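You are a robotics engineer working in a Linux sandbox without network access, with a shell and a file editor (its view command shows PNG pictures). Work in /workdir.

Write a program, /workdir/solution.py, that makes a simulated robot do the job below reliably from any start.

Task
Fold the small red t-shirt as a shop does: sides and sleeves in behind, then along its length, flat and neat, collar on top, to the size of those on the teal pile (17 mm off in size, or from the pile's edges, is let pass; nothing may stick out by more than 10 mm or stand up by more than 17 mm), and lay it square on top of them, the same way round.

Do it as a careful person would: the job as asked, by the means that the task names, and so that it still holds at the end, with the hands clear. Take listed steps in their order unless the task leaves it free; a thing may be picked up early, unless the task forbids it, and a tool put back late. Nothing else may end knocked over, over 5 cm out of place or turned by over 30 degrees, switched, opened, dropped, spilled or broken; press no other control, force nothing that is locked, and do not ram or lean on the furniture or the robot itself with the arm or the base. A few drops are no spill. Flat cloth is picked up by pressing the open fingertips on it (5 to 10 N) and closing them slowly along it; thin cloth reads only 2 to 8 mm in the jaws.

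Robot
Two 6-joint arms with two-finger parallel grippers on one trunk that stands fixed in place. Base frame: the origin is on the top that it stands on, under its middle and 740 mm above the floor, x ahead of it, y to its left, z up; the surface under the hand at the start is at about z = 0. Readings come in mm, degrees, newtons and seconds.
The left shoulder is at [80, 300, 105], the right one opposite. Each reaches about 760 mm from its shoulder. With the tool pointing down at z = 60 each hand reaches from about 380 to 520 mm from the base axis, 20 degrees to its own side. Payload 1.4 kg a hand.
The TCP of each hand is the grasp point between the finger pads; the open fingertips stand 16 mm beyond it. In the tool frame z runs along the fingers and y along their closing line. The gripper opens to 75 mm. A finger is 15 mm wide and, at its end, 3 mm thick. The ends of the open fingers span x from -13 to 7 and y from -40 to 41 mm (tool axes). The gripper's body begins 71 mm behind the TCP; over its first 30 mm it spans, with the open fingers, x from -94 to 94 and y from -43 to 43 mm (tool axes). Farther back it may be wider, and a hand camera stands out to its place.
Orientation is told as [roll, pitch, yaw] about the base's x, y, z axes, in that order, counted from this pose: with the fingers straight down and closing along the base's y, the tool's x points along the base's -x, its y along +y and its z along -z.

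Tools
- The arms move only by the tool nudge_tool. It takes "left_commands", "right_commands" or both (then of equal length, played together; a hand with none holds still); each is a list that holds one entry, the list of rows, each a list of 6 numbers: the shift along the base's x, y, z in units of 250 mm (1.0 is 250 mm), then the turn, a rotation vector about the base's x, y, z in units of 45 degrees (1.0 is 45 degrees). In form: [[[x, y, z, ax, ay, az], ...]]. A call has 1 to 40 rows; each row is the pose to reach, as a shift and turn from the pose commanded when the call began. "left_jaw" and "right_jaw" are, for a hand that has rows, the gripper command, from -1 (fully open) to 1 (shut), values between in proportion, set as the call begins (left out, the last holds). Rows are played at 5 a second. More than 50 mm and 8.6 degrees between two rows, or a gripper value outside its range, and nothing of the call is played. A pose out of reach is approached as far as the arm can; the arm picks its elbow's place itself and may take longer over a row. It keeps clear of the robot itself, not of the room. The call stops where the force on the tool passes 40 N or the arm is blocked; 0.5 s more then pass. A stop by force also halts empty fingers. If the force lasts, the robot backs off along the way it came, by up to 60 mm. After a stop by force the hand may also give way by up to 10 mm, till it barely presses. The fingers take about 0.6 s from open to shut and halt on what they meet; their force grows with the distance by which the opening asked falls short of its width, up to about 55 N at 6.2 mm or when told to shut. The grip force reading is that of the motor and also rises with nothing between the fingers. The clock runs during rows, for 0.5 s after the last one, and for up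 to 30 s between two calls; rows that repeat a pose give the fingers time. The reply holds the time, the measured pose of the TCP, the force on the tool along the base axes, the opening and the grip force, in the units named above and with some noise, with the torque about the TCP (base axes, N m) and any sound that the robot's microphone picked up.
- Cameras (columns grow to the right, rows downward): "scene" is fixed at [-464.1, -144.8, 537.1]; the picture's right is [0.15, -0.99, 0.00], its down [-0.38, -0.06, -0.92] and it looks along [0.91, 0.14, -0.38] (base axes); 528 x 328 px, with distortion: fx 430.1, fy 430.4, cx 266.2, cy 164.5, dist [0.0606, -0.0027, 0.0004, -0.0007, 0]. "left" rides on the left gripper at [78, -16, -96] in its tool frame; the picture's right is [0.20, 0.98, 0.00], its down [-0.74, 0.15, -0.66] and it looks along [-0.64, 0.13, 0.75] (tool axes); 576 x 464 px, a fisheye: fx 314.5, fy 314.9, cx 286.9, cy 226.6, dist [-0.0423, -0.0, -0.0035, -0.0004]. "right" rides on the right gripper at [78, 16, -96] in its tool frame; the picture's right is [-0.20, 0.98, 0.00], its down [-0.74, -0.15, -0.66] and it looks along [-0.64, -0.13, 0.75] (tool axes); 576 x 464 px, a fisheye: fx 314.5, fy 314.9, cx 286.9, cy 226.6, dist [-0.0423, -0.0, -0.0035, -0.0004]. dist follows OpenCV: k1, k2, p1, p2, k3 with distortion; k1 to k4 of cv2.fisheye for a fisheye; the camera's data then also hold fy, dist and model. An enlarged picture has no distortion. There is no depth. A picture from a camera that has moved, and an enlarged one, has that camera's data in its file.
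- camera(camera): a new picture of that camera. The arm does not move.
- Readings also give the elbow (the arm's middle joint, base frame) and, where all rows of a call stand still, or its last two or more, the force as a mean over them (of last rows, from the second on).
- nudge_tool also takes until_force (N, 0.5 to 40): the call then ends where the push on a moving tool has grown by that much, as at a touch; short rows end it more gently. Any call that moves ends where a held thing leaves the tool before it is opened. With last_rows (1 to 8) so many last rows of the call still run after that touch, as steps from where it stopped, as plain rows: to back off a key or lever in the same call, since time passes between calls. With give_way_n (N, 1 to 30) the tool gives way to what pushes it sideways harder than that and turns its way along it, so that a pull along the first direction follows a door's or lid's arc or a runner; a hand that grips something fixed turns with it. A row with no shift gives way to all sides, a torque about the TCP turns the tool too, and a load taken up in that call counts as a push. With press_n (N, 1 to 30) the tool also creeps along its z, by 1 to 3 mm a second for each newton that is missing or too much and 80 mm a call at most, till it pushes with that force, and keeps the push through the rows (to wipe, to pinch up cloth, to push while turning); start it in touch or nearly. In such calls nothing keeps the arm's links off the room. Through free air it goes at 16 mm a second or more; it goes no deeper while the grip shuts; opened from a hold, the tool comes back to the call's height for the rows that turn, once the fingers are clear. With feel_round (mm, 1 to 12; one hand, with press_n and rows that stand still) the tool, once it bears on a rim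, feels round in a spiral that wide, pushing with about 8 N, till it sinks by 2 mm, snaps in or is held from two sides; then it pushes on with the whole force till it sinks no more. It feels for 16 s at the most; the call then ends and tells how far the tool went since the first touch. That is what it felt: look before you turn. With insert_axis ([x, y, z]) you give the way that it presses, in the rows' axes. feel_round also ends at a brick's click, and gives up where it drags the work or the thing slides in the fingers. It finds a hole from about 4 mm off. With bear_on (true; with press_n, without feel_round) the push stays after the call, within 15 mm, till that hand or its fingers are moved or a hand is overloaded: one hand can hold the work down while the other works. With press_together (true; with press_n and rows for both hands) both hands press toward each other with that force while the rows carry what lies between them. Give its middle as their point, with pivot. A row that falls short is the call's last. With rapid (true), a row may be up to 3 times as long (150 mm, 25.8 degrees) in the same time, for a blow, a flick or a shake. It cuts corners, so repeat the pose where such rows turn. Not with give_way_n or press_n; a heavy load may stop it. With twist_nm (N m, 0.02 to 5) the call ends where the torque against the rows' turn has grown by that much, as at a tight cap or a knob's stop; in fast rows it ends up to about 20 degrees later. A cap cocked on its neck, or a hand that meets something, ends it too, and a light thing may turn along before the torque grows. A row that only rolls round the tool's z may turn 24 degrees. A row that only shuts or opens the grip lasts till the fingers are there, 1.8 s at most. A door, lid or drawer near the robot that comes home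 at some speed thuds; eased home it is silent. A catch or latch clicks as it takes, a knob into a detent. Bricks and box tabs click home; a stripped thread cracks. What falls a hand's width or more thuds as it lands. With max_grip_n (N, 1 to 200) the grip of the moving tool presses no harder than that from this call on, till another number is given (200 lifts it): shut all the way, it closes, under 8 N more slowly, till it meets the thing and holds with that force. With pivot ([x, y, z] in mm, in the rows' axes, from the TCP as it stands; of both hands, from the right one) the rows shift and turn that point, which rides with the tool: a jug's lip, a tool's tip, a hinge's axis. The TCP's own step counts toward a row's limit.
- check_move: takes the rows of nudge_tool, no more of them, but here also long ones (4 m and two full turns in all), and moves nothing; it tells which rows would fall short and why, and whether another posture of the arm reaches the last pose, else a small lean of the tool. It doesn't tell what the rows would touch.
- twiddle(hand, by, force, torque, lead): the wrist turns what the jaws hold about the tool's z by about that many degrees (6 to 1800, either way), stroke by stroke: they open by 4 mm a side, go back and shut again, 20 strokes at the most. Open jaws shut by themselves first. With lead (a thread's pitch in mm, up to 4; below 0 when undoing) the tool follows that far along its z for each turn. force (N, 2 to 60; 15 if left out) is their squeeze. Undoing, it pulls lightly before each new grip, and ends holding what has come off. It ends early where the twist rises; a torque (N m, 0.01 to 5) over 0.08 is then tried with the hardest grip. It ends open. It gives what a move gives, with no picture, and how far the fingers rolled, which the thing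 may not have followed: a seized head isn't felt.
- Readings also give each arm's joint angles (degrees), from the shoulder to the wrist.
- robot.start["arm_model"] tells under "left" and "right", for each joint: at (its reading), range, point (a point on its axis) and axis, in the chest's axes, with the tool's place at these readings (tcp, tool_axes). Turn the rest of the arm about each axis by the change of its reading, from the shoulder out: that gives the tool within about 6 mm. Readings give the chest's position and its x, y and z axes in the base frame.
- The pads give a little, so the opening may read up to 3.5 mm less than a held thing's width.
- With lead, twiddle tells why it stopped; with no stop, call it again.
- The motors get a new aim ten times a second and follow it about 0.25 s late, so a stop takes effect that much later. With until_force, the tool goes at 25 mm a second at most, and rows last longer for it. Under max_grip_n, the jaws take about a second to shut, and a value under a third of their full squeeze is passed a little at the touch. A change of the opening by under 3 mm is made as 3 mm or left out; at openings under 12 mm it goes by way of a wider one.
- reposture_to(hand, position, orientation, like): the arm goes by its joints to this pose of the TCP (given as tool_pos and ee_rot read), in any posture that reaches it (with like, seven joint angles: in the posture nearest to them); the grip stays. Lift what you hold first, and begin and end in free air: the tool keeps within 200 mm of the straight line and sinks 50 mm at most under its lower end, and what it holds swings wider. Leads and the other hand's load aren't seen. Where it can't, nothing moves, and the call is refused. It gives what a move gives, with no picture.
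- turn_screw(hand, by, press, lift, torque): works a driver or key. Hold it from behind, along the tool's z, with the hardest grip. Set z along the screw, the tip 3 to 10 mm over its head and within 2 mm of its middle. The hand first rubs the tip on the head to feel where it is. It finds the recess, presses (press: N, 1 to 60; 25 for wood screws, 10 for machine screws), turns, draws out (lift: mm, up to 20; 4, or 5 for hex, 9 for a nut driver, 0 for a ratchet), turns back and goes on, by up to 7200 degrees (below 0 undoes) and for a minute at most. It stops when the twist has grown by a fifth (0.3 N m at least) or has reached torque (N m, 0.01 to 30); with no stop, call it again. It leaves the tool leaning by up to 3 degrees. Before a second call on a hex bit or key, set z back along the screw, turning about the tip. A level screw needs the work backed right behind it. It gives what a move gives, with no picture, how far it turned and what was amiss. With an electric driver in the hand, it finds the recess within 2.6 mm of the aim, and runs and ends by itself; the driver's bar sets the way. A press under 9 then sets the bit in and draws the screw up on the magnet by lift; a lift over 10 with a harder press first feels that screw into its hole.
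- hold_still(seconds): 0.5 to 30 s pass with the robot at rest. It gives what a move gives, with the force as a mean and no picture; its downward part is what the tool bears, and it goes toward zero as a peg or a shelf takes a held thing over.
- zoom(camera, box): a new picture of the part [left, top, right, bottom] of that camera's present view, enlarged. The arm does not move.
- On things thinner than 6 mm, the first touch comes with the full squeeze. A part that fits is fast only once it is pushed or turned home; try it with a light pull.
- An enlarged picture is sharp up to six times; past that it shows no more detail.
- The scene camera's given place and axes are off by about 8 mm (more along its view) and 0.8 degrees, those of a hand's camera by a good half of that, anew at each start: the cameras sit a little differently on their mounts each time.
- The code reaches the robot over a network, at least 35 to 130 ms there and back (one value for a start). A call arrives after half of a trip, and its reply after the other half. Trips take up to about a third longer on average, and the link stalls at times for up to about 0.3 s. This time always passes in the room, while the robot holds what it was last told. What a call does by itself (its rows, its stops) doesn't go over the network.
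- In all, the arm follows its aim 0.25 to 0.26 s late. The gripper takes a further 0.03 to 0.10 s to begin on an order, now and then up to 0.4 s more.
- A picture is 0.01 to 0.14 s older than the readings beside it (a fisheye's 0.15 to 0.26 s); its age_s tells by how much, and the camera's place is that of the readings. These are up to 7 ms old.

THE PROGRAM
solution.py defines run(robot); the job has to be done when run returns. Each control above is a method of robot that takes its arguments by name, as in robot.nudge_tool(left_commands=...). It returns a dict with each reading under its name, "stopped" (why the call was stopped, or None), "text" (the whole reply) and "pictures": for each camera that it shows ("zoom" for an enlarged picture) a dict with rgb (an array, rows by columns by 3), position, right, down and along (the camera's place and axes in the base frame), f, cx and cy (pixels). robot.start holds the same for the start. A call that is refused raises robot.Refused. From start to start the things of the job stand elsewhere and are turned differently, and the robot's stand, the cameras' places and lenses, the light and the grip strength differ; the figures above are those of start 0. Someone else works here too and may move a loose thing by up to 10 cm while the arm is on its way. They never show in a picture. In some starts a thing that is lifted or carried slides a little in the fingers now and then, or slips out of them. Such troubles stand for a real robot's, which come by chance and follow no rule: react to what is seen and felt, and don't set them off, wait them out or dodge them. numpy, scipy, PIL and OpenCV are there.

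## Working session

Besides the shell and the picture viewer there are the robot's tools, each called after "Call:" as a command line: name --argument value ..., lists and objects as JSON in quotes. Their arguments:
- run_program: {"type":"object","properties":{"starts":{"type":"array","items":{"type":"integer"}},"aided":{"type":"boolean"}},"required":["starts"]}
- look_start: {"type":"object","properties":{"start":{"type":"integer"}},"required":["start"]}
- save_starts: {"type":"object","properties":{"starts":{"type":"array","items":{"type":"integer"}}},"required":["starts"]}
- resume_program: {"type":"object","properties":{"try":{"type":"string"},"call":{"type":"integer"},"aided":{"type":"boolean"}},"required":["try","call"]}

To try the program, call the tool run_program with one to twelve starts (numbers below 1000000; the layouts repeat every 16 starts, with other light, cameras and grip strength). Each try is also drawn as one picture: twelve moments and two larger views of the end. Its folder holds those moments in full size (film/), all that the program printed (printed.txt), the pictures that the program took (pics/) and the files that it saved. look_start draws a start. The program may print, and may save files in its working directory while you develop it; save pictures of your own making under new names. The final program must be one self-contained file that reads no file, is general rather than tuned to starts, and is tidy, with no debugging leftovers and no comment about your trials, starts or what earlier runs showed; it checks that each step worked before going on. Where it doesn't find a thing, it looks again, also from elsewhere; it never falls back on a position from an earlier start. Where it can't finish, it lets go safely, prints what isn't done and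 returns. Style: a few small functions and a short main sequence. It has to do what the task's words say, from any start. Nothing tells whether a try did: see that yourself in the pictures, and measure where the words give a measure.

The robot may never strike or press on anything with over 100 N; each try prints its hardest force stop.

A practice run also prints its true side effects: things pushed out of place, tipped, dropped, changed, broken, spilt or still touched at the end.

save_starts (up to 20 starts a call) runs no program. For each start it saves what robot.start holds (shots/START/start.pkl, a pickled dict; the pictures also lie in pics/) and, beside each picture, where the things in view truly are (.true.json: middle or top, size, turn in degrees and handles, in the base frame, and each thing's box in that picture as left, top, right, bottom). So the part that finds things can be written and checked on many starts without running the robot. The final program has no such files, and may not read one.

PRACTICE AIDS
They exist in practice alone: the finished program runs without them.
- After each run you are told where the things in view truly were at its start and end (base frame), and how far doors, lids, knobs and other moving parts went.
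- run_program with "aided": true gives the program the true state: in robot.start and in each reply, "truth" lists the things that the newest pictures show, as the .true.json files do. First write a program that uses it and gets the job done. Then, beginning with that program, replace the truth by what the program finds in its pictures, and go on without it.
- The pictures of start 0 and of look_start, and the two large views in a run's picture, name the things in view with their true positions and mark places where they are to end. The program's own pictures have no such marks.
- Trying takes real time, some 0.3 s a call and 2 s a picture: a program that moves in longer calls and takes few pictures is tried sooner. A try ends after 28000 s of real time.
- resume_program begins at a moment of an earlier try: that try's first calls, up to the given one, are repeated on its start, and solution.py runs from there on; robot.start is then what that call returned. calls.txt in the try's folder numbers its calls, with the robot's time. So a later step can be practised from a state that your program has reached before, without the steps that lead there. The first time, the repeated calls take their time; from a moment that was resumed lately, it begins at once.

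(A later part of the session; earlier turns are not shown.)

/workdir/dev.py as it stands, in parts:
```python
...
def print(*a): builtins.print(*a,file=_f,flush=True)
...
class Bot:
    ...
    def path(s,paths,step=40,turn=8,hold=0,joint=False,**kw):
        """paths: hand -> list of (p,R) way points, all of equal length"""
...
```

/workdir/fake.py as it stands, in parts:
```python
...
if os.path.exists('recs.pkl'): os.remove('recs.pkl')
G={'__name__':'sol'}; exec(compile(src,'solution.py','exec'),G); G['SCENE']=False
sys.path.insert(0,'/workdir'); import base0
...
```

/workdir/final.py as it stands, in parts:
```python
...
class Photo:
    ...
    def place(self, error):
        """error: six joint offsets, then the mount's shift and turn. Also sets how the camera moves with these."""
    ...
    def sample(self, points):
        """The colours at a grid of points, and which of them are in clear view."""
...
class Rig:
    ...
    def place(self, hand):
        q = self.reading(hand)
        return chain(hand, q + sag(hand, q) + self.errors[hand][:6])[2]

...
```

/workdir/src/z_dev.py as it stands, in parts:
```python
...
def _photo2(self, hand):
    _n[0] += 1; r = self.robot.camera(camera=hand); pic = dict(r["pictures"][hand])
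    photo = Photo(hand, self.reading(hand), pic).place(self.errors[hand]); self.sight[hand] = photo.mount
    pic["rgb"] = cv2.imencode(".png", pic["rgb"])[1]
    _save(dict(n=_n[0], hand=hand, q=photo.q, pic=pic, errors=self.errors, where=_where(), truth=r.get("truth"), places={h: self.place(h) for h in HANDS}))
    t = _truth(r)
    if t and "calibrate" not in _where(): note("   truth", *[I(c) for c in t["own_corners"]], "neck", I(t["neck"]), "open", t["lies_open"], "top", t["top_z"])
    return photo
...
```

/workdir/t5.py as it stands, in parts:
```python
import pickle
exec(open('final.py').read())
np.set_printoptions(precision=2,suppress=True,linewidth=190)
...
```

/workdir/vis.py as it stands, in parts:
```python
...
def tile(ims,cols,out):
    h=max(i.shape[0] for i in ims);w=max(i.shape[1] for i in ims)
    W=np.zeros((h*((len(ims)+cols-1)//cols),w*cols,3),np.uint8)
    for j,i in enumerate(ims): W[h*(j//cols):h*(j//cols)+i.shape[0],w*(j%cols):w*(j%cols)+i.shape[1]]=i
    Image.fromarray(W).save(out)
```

Call:
run_program --starts '[0,1,2,3,4,5,6,7,8,9,10,11]' --aided true

```text
start 0: the program ran to its end; ended at 88 s after 52 calls; force stops 0; side effects: fiesta tee is still touched; picture: runs/013_start0/film.png
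truly, at the start (base frame, mm): small red t-shirt middle [280.0, -151.0, 43.0], its own corners (two of the hem, then the upper outer ends) [[295.0, -118.0, 8.0], [293.0, -178.0, 7.0], [319.0, -238.0, 7.0], [232.0, -107.0, 7.0]], the middle of its top edge [279.0, -184.0, 59.0], 17% lying open; shallow washing basket middle [285.0, -160.0, 28.0], turned 98.0 degrees; folded teal t-shirt middle [255.0, 566.0, 31.0], turned 121.0 degrees; folded teal t-shirt middle [253.0, 577.0, 10.0], turned 118.0 degrees
truly, at the end (base frame, mm): small red t-shirt middle [252.0, -86.0, 36.0], its own corners (two of the hem, then the upper outer ends) [[293.0, 54.0, 2.0], [332.0, 23.0, 2.0], [295.0, -19.0, 34.0], [227.0, -101.0, 1.0]], the middle of its top edge [278.0, -118.0, 44.0], 20% lying open; shallow washing basket middle [371.0, -301.0, 28.0], turned 93.0 degrees
EXC Failed('the left arm stopped short of [258.  35.  77.]')

start 1: the program ran to its end; ended at 88 s after 52 calls; force stops 0; side effects: fiesta tee is still touched; picture: runs/013_start1/film.png
truly, at the start (base frame, mm): small red t-shirt middle [274.0, -257.0, 43.0], its own corners (two of the hem, then the upper outer ends) [[289.0, -225.0, 8.0], [288.0, -284.0, 7.0], [314.0, -344.0, 7.0], [226.0, -214.0, 7.0]], the middle of its top edge [274.0, -291.0, 59.0], 16% lying open; folded teal t-shirt middle [290.0, 379.0, 31.0], turned 61.0 degrees; shallow washing basket middle [279.0, -267.0, 28.0], turned 99.0 degrees; folded teal t-shirt middle [297.0, 381.0, 10.0], turned 59.0 degrees
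truly, at the end (base frame, mm): small red t-shirt middle [272.0, -84.0, 39.0], its own corners (two of the hem, then the upper outer ends) [[290.0, 55.0, 5.0], [339.0, 43.0, 2.0], [339.0, -23.0, 26.0], [252.0, -97.0, 1.0]], the middle of its top edge [311.0, -133.0, 43.0], 20% lying open; shallow washing basket middle [415.0, -293.0, 28.0], turned 96.0 degrees; folded teal t-shirt middle [290.0, 379.0, 31.0], turned 61.0 degrees; folded teal t-shirt middle [297.0, 381.0, 10.0], turned 59.0 degrees
EXC Failed('the left arm stopped short of [336.  30.  74.]')

start 2: the program ran to its end; ended at 88 s after 52 calls; force stops 0; side effects: fiesta tee is still touched; picture: runs/013_start2/film.png
truly, at the start (base frame, mm): small red t-shirt middle [303.0, -112.0, 43.0], its own corners (two of the hem, then the upper outer ends) [[319.0, -81.0, 8.0], [315.0, -140.0, 7.0], [339.0, -201.0, 7.0], [256.0, -67.0, 7.0]], the middle of its top edge [301.0, -146.0, 59.0], 16% lying open; shallow washing basket middle [307.0, -122.0, 28.0], turned 96.0 degrees; folded teal t-shirt middle [254.0, 532.0, 31.0], turned 107.0 degrees; folded teal t-shirt middle [252.0, 536.0, 10.0], turned 104.0 degrees
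truly, at the end (base frame, mm): small red t-shirt middle [241.0, -82.0, 34.0], its own corners (two of the hem, then the upper outer ends) [[290.0, 67.0, 2.0], [328.0, 34.0, 2.0], [260.0, -10.0, 19.0], [210.0, -95.0, 1.0]], the middle of its top edge [272.0, -145.0, 28.0], 22% lying open; shallow washing basket middle [362.0, -298.0, 28.0], turned 92.0 degrees
EXC Failed('the left arm stopped short of [295.  53.  76.]')

start 3: the program ran to its end; ended at 81 s after 52 calls; force stops 0; side effects: fiesta tee is still touched; picture: runs/013_start3/film.png
truly, at the start (base frame, mm): small red t-shirt middle [306.0, -200.0, 43.0], its own corners (two of the hem, then the upper outer ends) [[335.0, -179.0, 8.0], [305.0, -231.0, 7.0], [299.0, -295.0, 7.0], [285.0, -138.0, 7.0]], the middle of its top edge [290.0, -229.0, 59.0], 17% lying open; shallow washing basket middle [306.0, -211.0, 28.0], turned 70.0 degrees; folded teal t-shirt middle [376.0, 454.0, 31.0], turned 78.0 degrees; folded teal t-shirt middle [379.0, 466.0, 10.0], turned 76.0 degrees
truly, at the end (base frame, mm): small red t-shirt middle [255.0, -78.0, 34.0], its own corners (two of the hem, then the upper outer ends) [[309.0, 69.0, 2.0], [334.0, 37.0, 2.0], [297.0, -8.0, 31.0], [206.0, -73.0, 1.0]], the middle of its top edge [283.0, -165.0, 3.0], 21% lying open; shallow washing basket middle [381.0, -298.0, 28.0], turned 91.0 degrees; folded teal t-shirt middle [376.0, 454.0, 31.0], turned 78.0 degrees; folded teal t-shirt middle [379.0, 466.0, 10.0], turned 76.0 degrees
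EXC Failed('the left arm stopped short of [308.  48.  77.]')

start 4: the program ran to its end; ended at 89 s after 52 calls; force stops 0; side effects: fiesta tee is still touched; picture: runs/013_start4/film.png
truly, at the start (base frame, mm): small red t-shirt middle [298.0, -172.0, 43.0], its own corners (two of the hem, then the upper outer ends) [[300.0, -136.0, 8.0], [321.0, -192.0, 7.0], [368.0, -238.0, 7.0], [237.0, -150.0, 7.0]], the middle of its top edge [311.0, -203.0, 59.0], 16% lying open; shallow washing basket middle [307.0, -179.0, 28.0], turned 121.0 degrees; folded teal t-shirt middle [213.0, 532.0, 31.0], turned 66.0 degrees; folded teal t-shirt middle [219.0, 534.0, 10.0], turned 63.0 degrees
truly, at the end (base frame, mm): small red t-shirt middle [254.0, -80.0, 34.0], its own corners (two of the hem, then the upper outer ends) [[280.0, 62.0, 2.0], [319.0, 33.0, 2.0], [291.0, -5.0, 30.0], [212.0, -83.0, 1.0]], the middle of its top edge [275.0, -148.0, 2.0], 21% lying open; shallow washing basket middle [364.0, -298.0, 28.0], turned 95.0 degrees
EXC Failed('the left arm stopped short of [262.  51.  77.]')

start 5: the program ran to its end; ended at 83 s after 52 calls; force stops 0; side effects: fiesta tee is still touched; picture: runs/013_start5/film.png
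truly, at the start (base frame, mm): small red t-shirt middle [365.0, -115.0, 42.0], its own corners (two of the hem, then the upper outer ends) [[370.0, -79.0, 8.0], [387.0, -137.0, 7.0], [428.0, -186.0, 7.0], [306.0, -87.0, 7.0]], the middle of its top edge [375.0, -147.0, 59.0], 16% lying open; shallow washing basket middle [373.0, -122.0, 28.0], turned 116.0 degrees; folded teal t-shirt middle [317.0, 529.0, 31.0], turned 87.0 degrees; folded teal t-shirt middle [319.0, 540.0, 10.0], turned 85.0 degrees
truly, at the end (base frame, mm): small red t-shirt middle [252.0, -90.0, 37.0], its own corners (two of the hem, then the upper outer ends) [[300.0, 53.0, 2.0], [344.0, 18.0, 2.0], [275.0, -20.0, 30.0], [236.0, -105.0, 1.0]], the middle of its top edge [293.0, -130.0, 36.0], 20% lying open; shallow washing basket middle [383.0, -296.0, 28.0], turned 92.0 degrees
EXC Failed('the left arm stopped short of [297.  32.  77.]')

start 6: the program ran to its end; ended at 85 s after 52 calls; force stops 0; side effects: fiesta tee is still touched; picture: runs/013_start6/film.png
truly, at the start (base frame, mm): small red t-shirt middle [339.0, -100.0, 43.0], its own corners (two of the hem, then the upper outer ends) [[369.0, -81.0, 8.0], [337.0, -131.0, 7.0], [328.0, -195.0, 7.0], [321.0, -38.0, 7.0]], the middle of its top edge [322.0, -129.0, 59.0], 16% lying open; shallow washing basket middle [339.0, -111.0, 28.0], turned 67.0 degrees; folded teal t-shirt middle [366.0, 617.0, 31.0], turned 105.0 degrees; folded teal t-shirt middle [363.0, 619.0, 10.0], turned 103.0 degrees
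truly, at the end (base frame, mm): small red t-shirt middle [245.0, -90.0, 38.0], its own corners (two of the hem, then the upper outer ends) [[293.0, 46.0, 2.0], [336.0, 18.0, 2.0], [273.0, -23.0, 24.0], [194.0, -109.0, 1.0]], the middle of its top edge [261.0, -130.0, 42.0], 20% lying open; shallow washing basket middle [362.0, -291.0, 28.0], turned 89.0 degrees
EXC Failed('the left arm stopped short of [255.  37.  78.]')

start 7: the program ran to its end; ended at 89 s after 52 calls; force stops 0; side effects: fiesta tee is still touched; picture: runs/013_start7/film.png
truly, at the start (base frame, mm): small red t-shirt middle [333.0, -99.0, 43.0], its own corners (two of the hem, then the upper outer ends) [[338.0, -63.0, 8.0], [355.0, -120.0, 7.0], [398.0, -169.0, 7.0], [274.0, -72.0, 7.0]], the middle of its top edge [344.0, -130.0, 59.0], 17% lying open; shallow washing basket middle [341.0, -106.0, 28.0], turned 116.0 degrees; folded teal t-shirt middle [229.0, 484.0, 31.0], turned 73.0 degrees; folded teal t-shirt middle [234.0, 491.0, 10.0], turned 70.0 degrees
truly, at the end (base frame, mm): small red t-shirt middle [266.0, -85.0, 35.0], its own corners (two of the hem, then the upper outer ends) [[319.0, 53.0, 13.0], [365.0, 27.0, 2.0], [297.0, -11.0, 27.0], [238.0, -78.0, 1.0]], the middle of its top edge [297.0, -158.0, 26.0], 20% lying open; shallow washing basket middle [380.0, -296.0, 28.0], turned 93.0 degrees; folded teal t-shirt middle [229.0, 484.0, 31.0], turned 73.0 degrees
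EXC Failed('the left arm stopped short of [315.  33.  74.]')

start 8: the program ran to its end; ended at 87 s after 52 calls; force stops 0; side effects: fiesta tee is still touched; picture: runs/013_start8/film.png
truly, at the start (base frame, mm): small red t-shirt middle [308.0, -176.0, 43.0], its own corners (two of the hem, then the upper outer ends) [[308.0, -140.0, 8.0], [333.0, -194.0, 7.0], [382.0, -236.0, 7.0], [246.0, -158.0, 7.0]], the middle of its top edge [323.0, -206.0, 59.0], 17% lying open; shallow washing basket middle [317.0, -182.0, 28.0], turned 125.0 degrees; folded teal t-shirt middle [214.0, 612.0, 31.0], turned 108.0 degrees; folded teal t-shirt middle [212.0, 617.0, 10.0], turned 105.0 degrees
truly, at the end (base frame, mm): small red t-shirt middle [243.0, -98.0, 40.0], its own corners (two of the hem, then the upper outer ends) [[268.0, 21.0, 2.0], [312.0, 2.0, 6.0], [289.0, -45.0, 27.0], [213.0, -116.0, 1.0]], the middle of its top edge [277.0, -141.0, 38.0], 19% lying open; shallow washing basket middle [353.0, -311.0, 28.0], turned 92.0 degrees
EXC Failed('the left arm stopped short of [270.  22.  77.]')

start 9: the program ran to its end; ended at 127 s after 74 calls; force stops 0; side effects: fiesta tee is still touched; picture: runs/013_start9/film.png
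truly, at the start (base frame, mm): small red t-shirt middle [389.0, -157.0, 43.0], its own corners (two of the hem, then the upper outer ends) [[412.0, -130.0, 8.0], [395.0, -187.0, 7.0], [404.0, -251.0, 7.0], [354.0, -102.0, 7.0]], the middle of its top edge [380.0, -189.0, 59.0], 17% lying open; shallow washing basket middle [391.0, -168.0, 28.0], turned 83.0 degrees; folded teal t-shirt middle [293.0, 492.0, 31.0], turned 64.0 degrees; folded teal t-shirt middle [300.0, 494.0, 10.0], turned 61.0 degrees
truly, at the end (base frame, mm): small red t-shirt middle [336.0, 217.0, 69.0], its own corners (two of the hem, then the upper outer ends) [[271.0, 328.0, 190.0], [284.0, 385.0, 63.0], [403.0, 149.0, 1.0], [307.0, 214.0, 1.0]], the middle of its top edge [323.0, 63.0, 9.0], 24% lying open; folded teal t-shirt middle [293.0, 492.0, 31.0], turned 64.0 degrees; folded teal t-shirt middle [300.0, 494.0, 10.0], turned 61.0 degrees; shallow washing basket middle [346.0, -281.0, 28.0], turned 89.0 degrees
EXC Failed('the right hand has no cloth')

start 10: the program ran to its end; ended at 85 s after 52 calls; force stops 0; side effects: fiesta tee is still touched; picture: runs/013_start10/film.png
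truly, at the start (base frame, mm): small red t-shirt middle [350.0, -124.0, 43.0], its own corners (two of the hem, then the upper outer ends) [[372.0, -95.0, 8.0], [359.0, -153.0, 7.0], [373.0, -216.0, 7.0], [311.0, -72.0, 7.0]], the middle of its top edge [344.0, -156.0, 59.0], 17% lying open; shallow washing basket middle [354.0, -134.0, 28.0], turned 88.0 degrees; folded teal t-shirt middle [366.0, 503.0, 31.0], turned 85.0 degrees; folded teal t-shirt middle [368.0, 516.0, 10.0], turned 83.0 degrees
truly, at the end (base frame, mm): small red t-shirt middle [266.0, -78.0, 37.0], its own corners (two of the hem, then the upper outer ends) [[315.0, 62.0, 19.0], [361.0, 36.0, 4.0], [295.0, -16.0, 26.0], [230.0, -87.0, 1.0]], the middle of its top edge [292.0, -127.0, 31.0], 21% lying open; shallow washing basket middle [377.0, -284.0, 28.0], turned 90.0 degrees
EXC Failed('the left arm stopped short of [354.  16.  81.]')

start 11: the program ran to its end; ended at 83 s after 52 calls; force stops 0; side effects: fiesta tee is still touched; picture: runs/013_start11/film.png
truly, at the start (base frame, mm): small red t-shirt middle [389.0, -114.0, 43.0], its own corners (two of the hem, then the upper outer ends) [[421.0, -99.0, 8.0], [383.0, -144.0, 7.0], [365.0, -206.0, 7.0], [379.0, -49.0, 7.0]], the middle of its top edge [368.0, -140.0, 59.0], 16% lying open; shallow washing basket middle [387.0, -124.0, 28.0], turned 59.0 degrees; folded teal t-shirt middle [282.0, 559.0, 31.0], turned 96.0 degrees; folded teal t-shirt middle [280.0, 564.0, 10.0], turned 94.0 degrees
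truly, at the end (base frame, mm): small red t-shirt middle [262.0, -78.0, 38.0], its own corners (two of the hem, then the upper outer ends) [[320.0, 58.0, 9.0], [351.0, 40.0, 11.0], [287.0, -10.0, 25.0], [240.0, -101.0, 1.0]], the middle of its top edge [303.0, -130.0, 46.0], 19% lying open; shallow washing basket middle [388.0, -271.0, 28.0], turned 90.0 degrees
EXC Failed('the left arm stopped short of [336.  40.  75.]')
```

```bash
cd /workdir; tail -n +11 runs/013_start0/log.txt | cut -c1-260 | head -50; echo; tail -n +11 runs/013_start9/log.txt | cut -c1-220 | head -70 | tail -n 42
```

```text
#31 t=42 real 7/103 shift_basket/look_at n=13 | r 179,-177,264 29,18,-84 F1,-2,3 w75.1 
   truth 295,-118,8 293,-178,7 319,-238,7 232,-107,7 neck 279,-184,59 open 0.17 top 129.0
#33 t=46 real 5/111 shift_basket n=15 | r 303,-273,139 -3,1,10 F0,0,2 w44.0 
#34 t=47 real 4/115 shift_basket/carry n=4 | r 306,-272,44 -3,1,11 F2,0,2 w44.0 
#35 t=48 real 13/128 shift_basket/stay n=1 | r 304,-264,45 1,1,10 F0,-2,3 w6.7 
#36 t=51 real 27/155 shift_basket/carry n=9 | r 381,-403,44 2,2,3 F-7,4,1 w6.3 
#37 t=52 real 10/165 shift_basket/stay n=1 | r 382,-420,43 -3,3,2 F-3,2,2 w44.4 
#38 t=53 real 16/181 shift_basket/carry n=4 | r 394,-436,184 -10,-10,1 F4,-1,1 w44.4 
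#39 t=58 real 10/191 spread/look_at n=18 | r 230,-269,297 38,16,-112 F1,2,1 w75.1 
   truth 385,-260,8 379,-320,7 398,-381,7 323,-244,7 neck 362,-331,53 open 0.17 top 126.0
#41 t=62 real 5/199 spread n=17 | r 351,-272,163 -3,-2,0 F-3,0,-1 w55.1 
#42 t=64 real 13/212 spread/carry n=4 | r 357,-274,80 -3,1,1 F3,1,2 w55.1 
#43 t=69 real 64/276 spread/stay n=1 | r 356,-275,78 -3,1,1 F0,0,0 w7.4 
#44 t=78 real 110/386 spread/trail/carry n=40 | r 288,-24,206 -2,-17,47 F0,2,1 w7.0 
#46 t=80 real 25/414 spread/trail/carry n=5 | r 249,-138,107 -3,1,41 F2,4,1 w7.0 
#48 t=82 real 41/458 spread/trail/look_at n=10 | l 310,221,273 -16,27,99 F-1,1,-2 w75.1 
   truth 293,54,2 332,23,2 295,-19,34 227,-101,1 neck 278,-118,44 open 0.2 top 129.0
#51 t=88 real 54/519 spread/trail/pinch_tips/pinch/pinch n=25 | l 258,73,156 -2,-5,-54 F0,0,1 w45.9 
   TEXT ['left hand out of reach, approached as far as the arm can: row 21 (row 21: the arm would meet the other arm; short by 8.0 mm and 6.0 degrees)']
Traceback (most recent call last):
  File "solution.py", line 635, in run
    try: _run(robot)
         ~~~~^^^^^^^
  File "solution.py", line 597, in run
    spread(rig)
    ~~~~~~^^^^^
  File "solution.py", line 572, in spread
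    trail(rig, "right", 420)
    ~~~~~^^^^^^^^^^^^^^^^^^^
  File "solution.py", line 545, in trail
    return pinch_tips(rig, {other: tip}, {other: -90 * s})[other]
           ~~~~~~~~~~^^^^^^^^^^^^^^^^^^^^^^^^^^^^^^^^^^^^^
  File "solution.py", line 531, in pinch_tips
    pinch(rig, grips)
    ~~~~~^^^^^^^^^^^^
  File "solution.py", line 632, in pinch
    _save(dict(n=_n[0], grips=grips)); return _pinch(rig, grips, *a, **k)
                                              ~~~~~~^^^^^^^^^^^^^^^^^^^^^
  File "solution.py", line 502, in pinch
    rig.follow({hand: [rig.upright(hand, at(spot, z), yaw) for z in (140, 75)] for hand, (spot, yaw) in grips.items()}, jaws=opening)
    ~~~~~~~~~~^^^^^^^^^^^^^^^^^^^^^^^^^^^^^^^^^^^^^^^^^^^^^^^^^^^^^^^^^^^^^^^^^^^^^^^^^^^^^^^^^^^^^^^^^^^^^^^^^^^^^^^^^^^^^^^^^^^^^^^
  File "solution.py", line 385, in follow
    raise Failed(f"the {hand} arm stopped short of {p.round()}")
<run_path>.Failed: the left arm stopped short of [258.  35.  77.]


#48 t=77 real 43/462 spread/trail/look_at n=11 | l 304,203,276 -15,24,103 F0,2,2 w74.9 
   truth 277,106,11 326,47,4 295,-3,36 232,-79,1 neck 284,-128,37 open 0.23 top 117.0
#51 t=84 real 81/551 spread/trail/pinch_tips/pinch/pinch n=27 | l 271,85,76 2,-2,-91 F2,-2,2 w46.1 
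#53 t=85 real 13/567 spread/trail/pinch_tips/pinch/pinch/carry n=2 | l 272,88,30 1,-1,-91 F0,0,2 w46.1 
#55 t=87 real 30/601 spread/trail/pinch_tips/pinch/pinch/stay n=6 | l 272,87,20 2,-1,-91 F0,-1,5 w46.1 
#57 t=89 real 57/661 spread/trail/pinch_tips/pinch/pinch/stay n=1 | l 278,87,19 3,-1,-91 F-1,0,7 w3.8 
#58 t=90 real 21/681 spread/let_go/stay n=1 | r 250,-138,108 1,-1,42 F1,2,1 w50.4 
#59 t=92 real 11/693 spread/let_go/carry n=3 | r 249,-139,196 1,-10,42 F0,0,-3 w50.4 
#60 t=97 real 38/731 spread n=25 | r 254,-519,338 33,17,-154 F0,2,-5 w50.4 
#61 t=106 real 54/785 spread/trail/carry n=40 | l 320,176,326 -10,-39,-12 F1,-1,1 w3.6 
#63 t=108 real 9/797 spread/trail/carry n=5 | l 283,330,218 -2,-19,6 F0,0,0 w3.6 
#65 t=112 real 18/818 spread/trail/look_at n=15 | r 346,-65,274 14,28,-72 F-1,-1,-1 w74.9 
   truth 271,327,191 280,384,64 395,156,1 307,214,1 neck 308,65,6 open 0.25 top 227.0
#68 t=118 real 44/867 spread/trail/pinch_tips/pinch/pinch n=28 | r 381,64,80 -8,-2,130 F4,6,3 w46.1 
#70 t=120 real 7/876 spread/trail/pinch_tips/pinch/pinch/carry n=3 | r 379,63,26 0,-1,130 F-5,-6,-2 w46.1 
#72 t=122 real 11/889 spread/trail/pinch_tips/pinch/pinch/stay n=6 | r 380,65,16 -1,-1,130 F3,4,5 w45.8 
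#74 t=127 real 65/957 spread/trail/pinch_tips/pinch/pinch/stay n=1 | r 384,68,16 -3,-1,130 F2,3,7 w6.5 
Traceback (most recent call last):
  File "solution.py", line 635, in run
    try: _run(robot)
         ~~~~^^^^^^^
  File "solution.py", line 597, in run
    spread(rig)
    ~~~~~~^^^^^
  File "solution.py", line 575, in spread
    yaw = trail(rig, "left", 540)
  File "solution.py", line 545, in trail
    return pinch_tips(rig, {other: tip}, {other: -90 * s})[other]
           ~~~~~~~~~~^^^^^^^^^^^^^^^^^^^^^^^^^^^^^^^^^^^^^
  File "solution.py", line 531, in pinch_tips
    pinch(rig, grips)
    ~~~~~^^^^^^^^^^^^
  File "solution.py", line 632, in pinch
    _save(dict(n=_n[0], grips=grips)); return _pinch(rig, grips, *a, **k)
                                              ~~~~~~^^^^^^^^^^^^^^^^^^^^^
  File "solution.py", line 507, in pinch
    check_hold(rig, grips)
    ~~~~~~~~~~^^^^^^^^^^^^
  File "solution.py", line 513, in check_hold
    raise Failed(f"the {hand} hand has no cloth")
<run_path>.Failed: the right hand has no cloth
```

View /workdir/runs/013_start9/film.png

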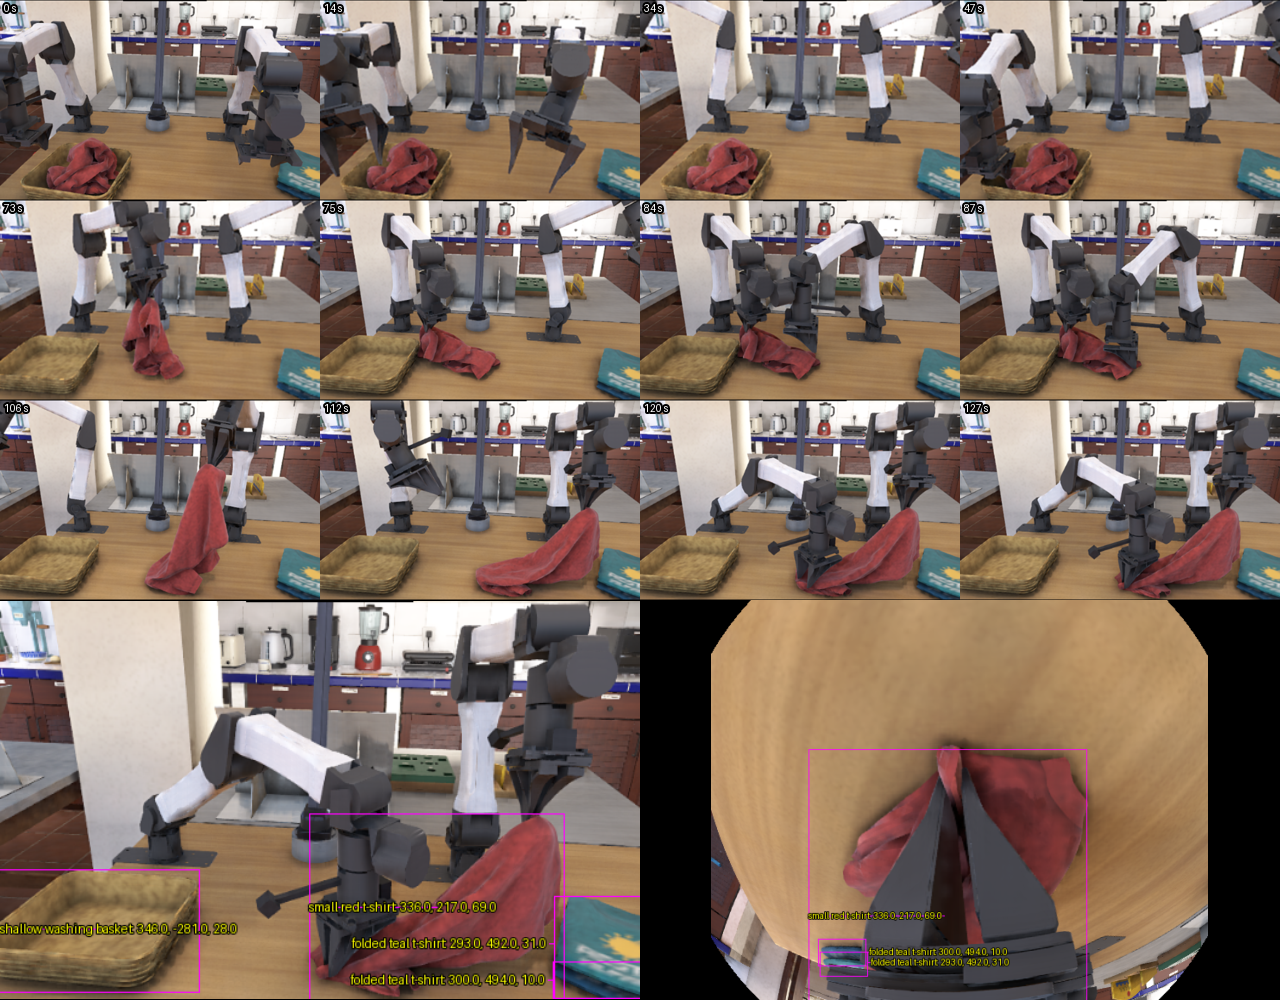

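```bash
cd /workdir; cat > rec.py <<'E'
import pickle,cv2,numpy as np,sys,os,glob
sys.path.insert(0,'/workdir')
import vis
G={'__name__':'sol'}; exec(compile(open('/workdir/final.py').read(),'final.py','exec'),G)
def load(d):
    out=[]
    with open(d+'/recs.pkl','rb') as f:
        while True:
            try: out.append(pickle.load(f))
            except EOFError: return out
def photo(r):
    p=dict(r['pic']); p['rgb']=cv2.imdecode(p['rgb'],1); return G['Photo'](r['hand'],r['q'],p).place(r['errors'][r['hand']])
def scene(r): return cv2.imdecode(r['scene'],1)
def top(photos,z=4,centre=(350,30),size=(560,760),step=2.):
    pts=G['grid'](centre,size,z,step); tot=0; W=1e-9
    for p in photos:
        rgb,clear=p.sample(pts); w=clear*(G['unit'](p.eye-pts)[...,2]**20); tot=tot+rgb*w[...,None]; W=W+w
    return np.ascontiguousarray((tot/W[...,None]).astype(np.uint8)[::-1,::-1]),(lambda xy:(int((centre[1]+size[1]/2-xy[1])/step),int((centre[0]+size[0]/2-xy[0])/step)))
def marks(im,px,t):
    if isinstance(t,list): t=next((x for x in t if 'red' in x['name']),None)
    if not t: return im
    for c,n in zip(t['own_corners']+[t['neck']],'HhSsN'):
        cv2.circle(im,px(c),2,(255,255,0),-1); cv2.putText(im,n,px(c),0,.45,(255,255,255))
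    return im
E
python3 - <<'E'
from rec import *
R=load('runs/013_start9'); ims=[]
for r in R:
    if 'scene' in r: ims.append(scene(r))
    elif 'pic' in r and 'calib' not in r['where']: ims.append(cv2.resize(photo(r).rgb,(407,328)))
print(len(ims)); vis.tile([cv2.resize(i,None,fx=.8,fy=.8) for i in ims],4,'v/a.png')
E
ls runs/013_start9 runs/013_start9/film; grep -n "grip_force\|#7[0-9]\|^7[0-9]" runs/013_start9/calls.txt | tail -5 | cut -c1-300
```

```text
16
runs/013_start9:
calls.txt
film
film.png
log.txt
pics
printed.txt
recs.pkl
solution.py

runs/013_start9/film:
00_0s.png
01_14s.png
02_34s.png
03_47s.png
04_73s.png
05_75s.png
06_84s.png
07_87s.png
08_106s.png
09_112s.png
10_120s.png
11_127s.png
70:70 119.7 s nudge_tool
71:71 119.8 s camera
72:72 121.6 s nudge_tool
73:73 121.7 s camera
74:74 127.3 s nudge_tool
```

View /workdir/v/a.png

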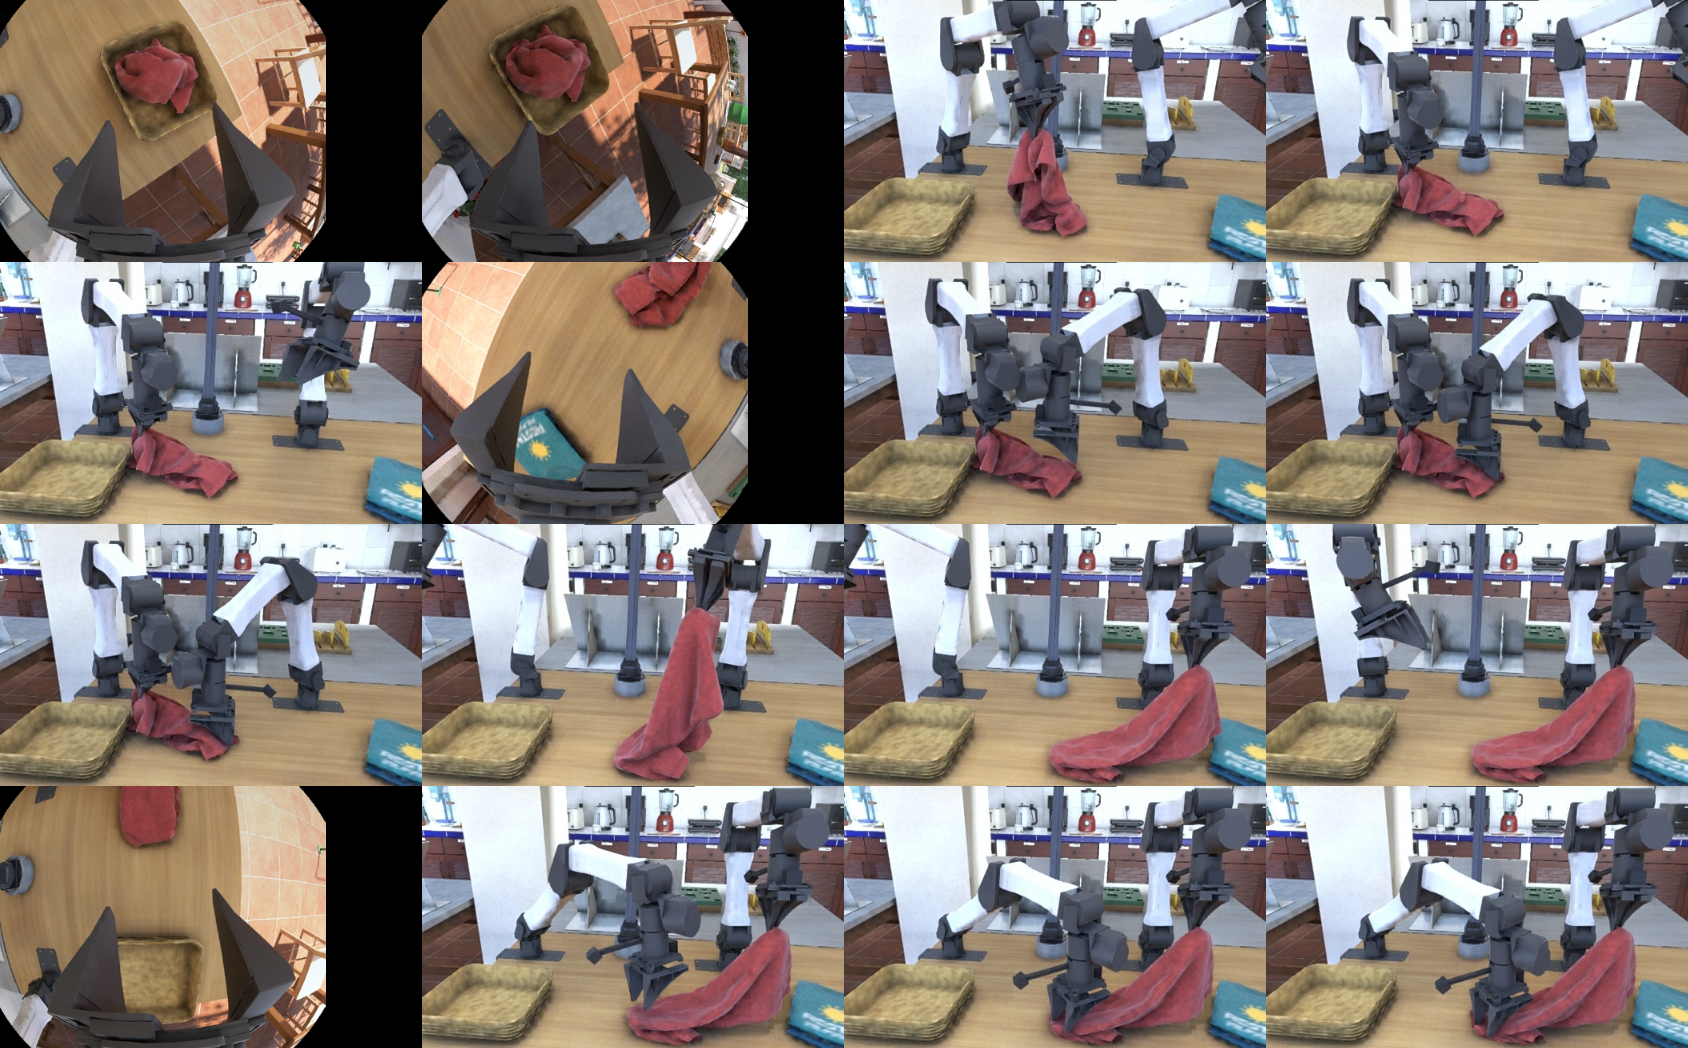

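```bash
cd /workdir; python3 - <<'E'
from rec import *
ims=[]
for s in (0,4,9,11):
    R=load(f'runs/013_start{s}')
    P=[r for r in R if 'pic' in r and 'calib' not in r['where']]
    for r in P[:2]:
        t=[x for x in r['truth'] if 'red' in x['name']][0]; c=np.mean(t['own_corners'],0)[:2]
        im,px=top([photo(r)],z=15,centre=c,size=(300,300),step=.75); ims.append(marks(im,px,t))
vis.tile(ims,4,'v/a.png')
print(t)
E
```

```text
{'name': 'small red t-shirt', 'centre': [383.0, -264.0, 40.0], 'corners': [[292.0, -244.0, 47.0], [403.0, -376.0, 21.0], [479.0, -291.0, 10.0], [411.0, -173.0, 27.0]], 'top_z': 124.0, 'own_corners': [[405.0, -231.0, 8.0], [394.0, -290.0, 7.0], [410.0, -352.0, 7.0], [344.0, -210.0, 7.0]], 'lies_open': 0.18, 'neck': [374.0, -302.0, 46.0]}
```

View /workdir/v/a.png

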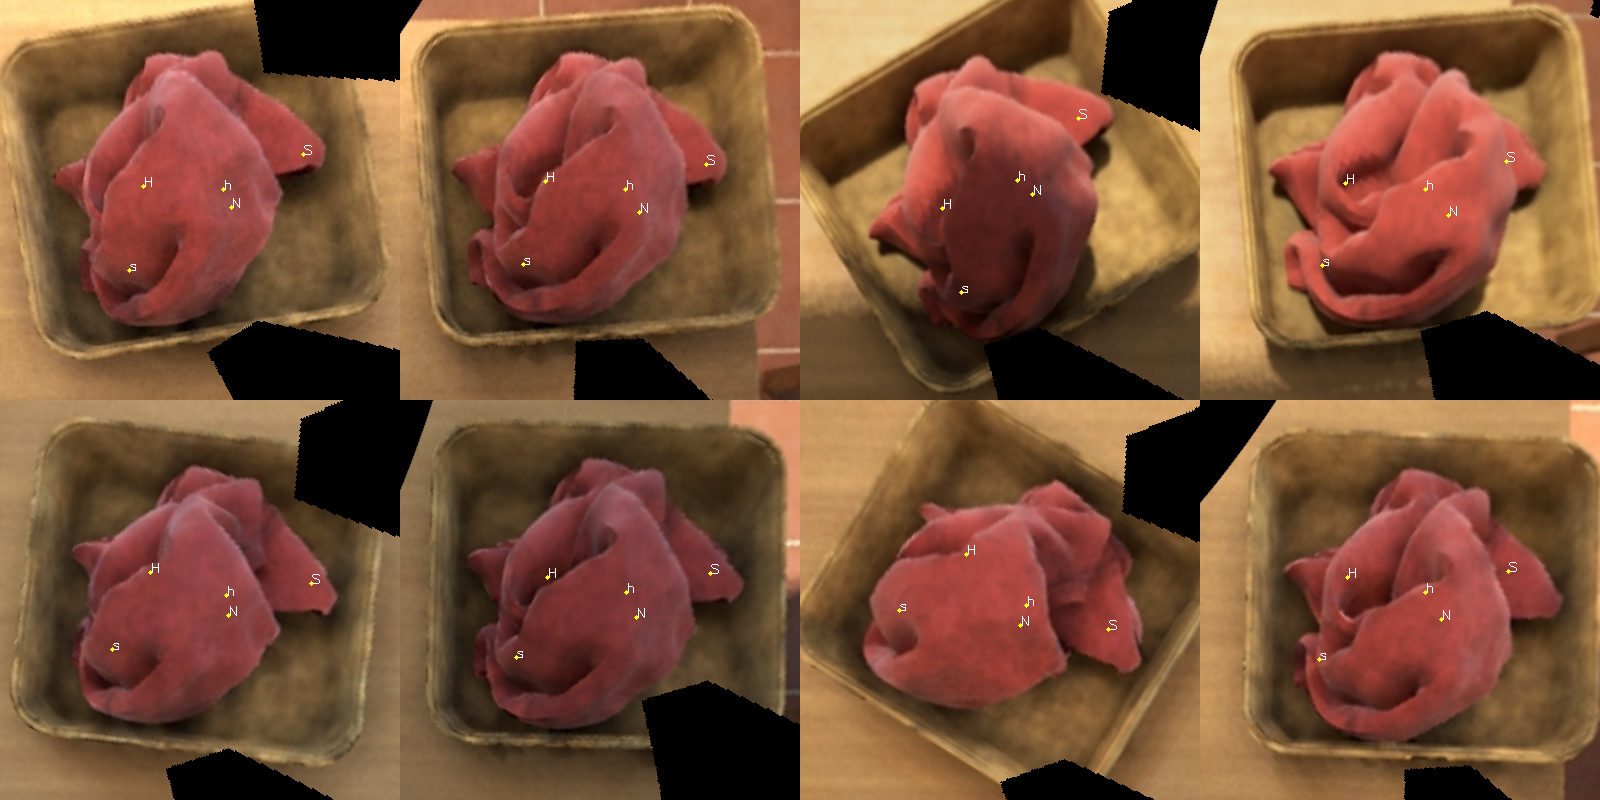

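```bash
cd /workdir; python3 - <<'E'
from rec import *
ims=[]
for s in range(12):
    R=load(f'runs/013_start{s}')
    P=[photo(r) for r in R if 'pic' in r and 'calib' in r['where']]
    im,px=top(P,z=0,centre=(350,50),size=(800,1300),step=3.2)
    for x in (500,600,700): cv2.line(im,px((x,700)),px((x,-600)),(255,255,0),1)
    for y in (-400,-200,0,200,400): cv2.line(im,px((0,y)),px((30,y)),(255,255,0),1)
    cv2.putText(im,str(s),(5,240),0,.6,(255,255,255)); ims.append(im)
vis.tile(ims,4,'v/a.png')
E
```

```text
(no output)
```

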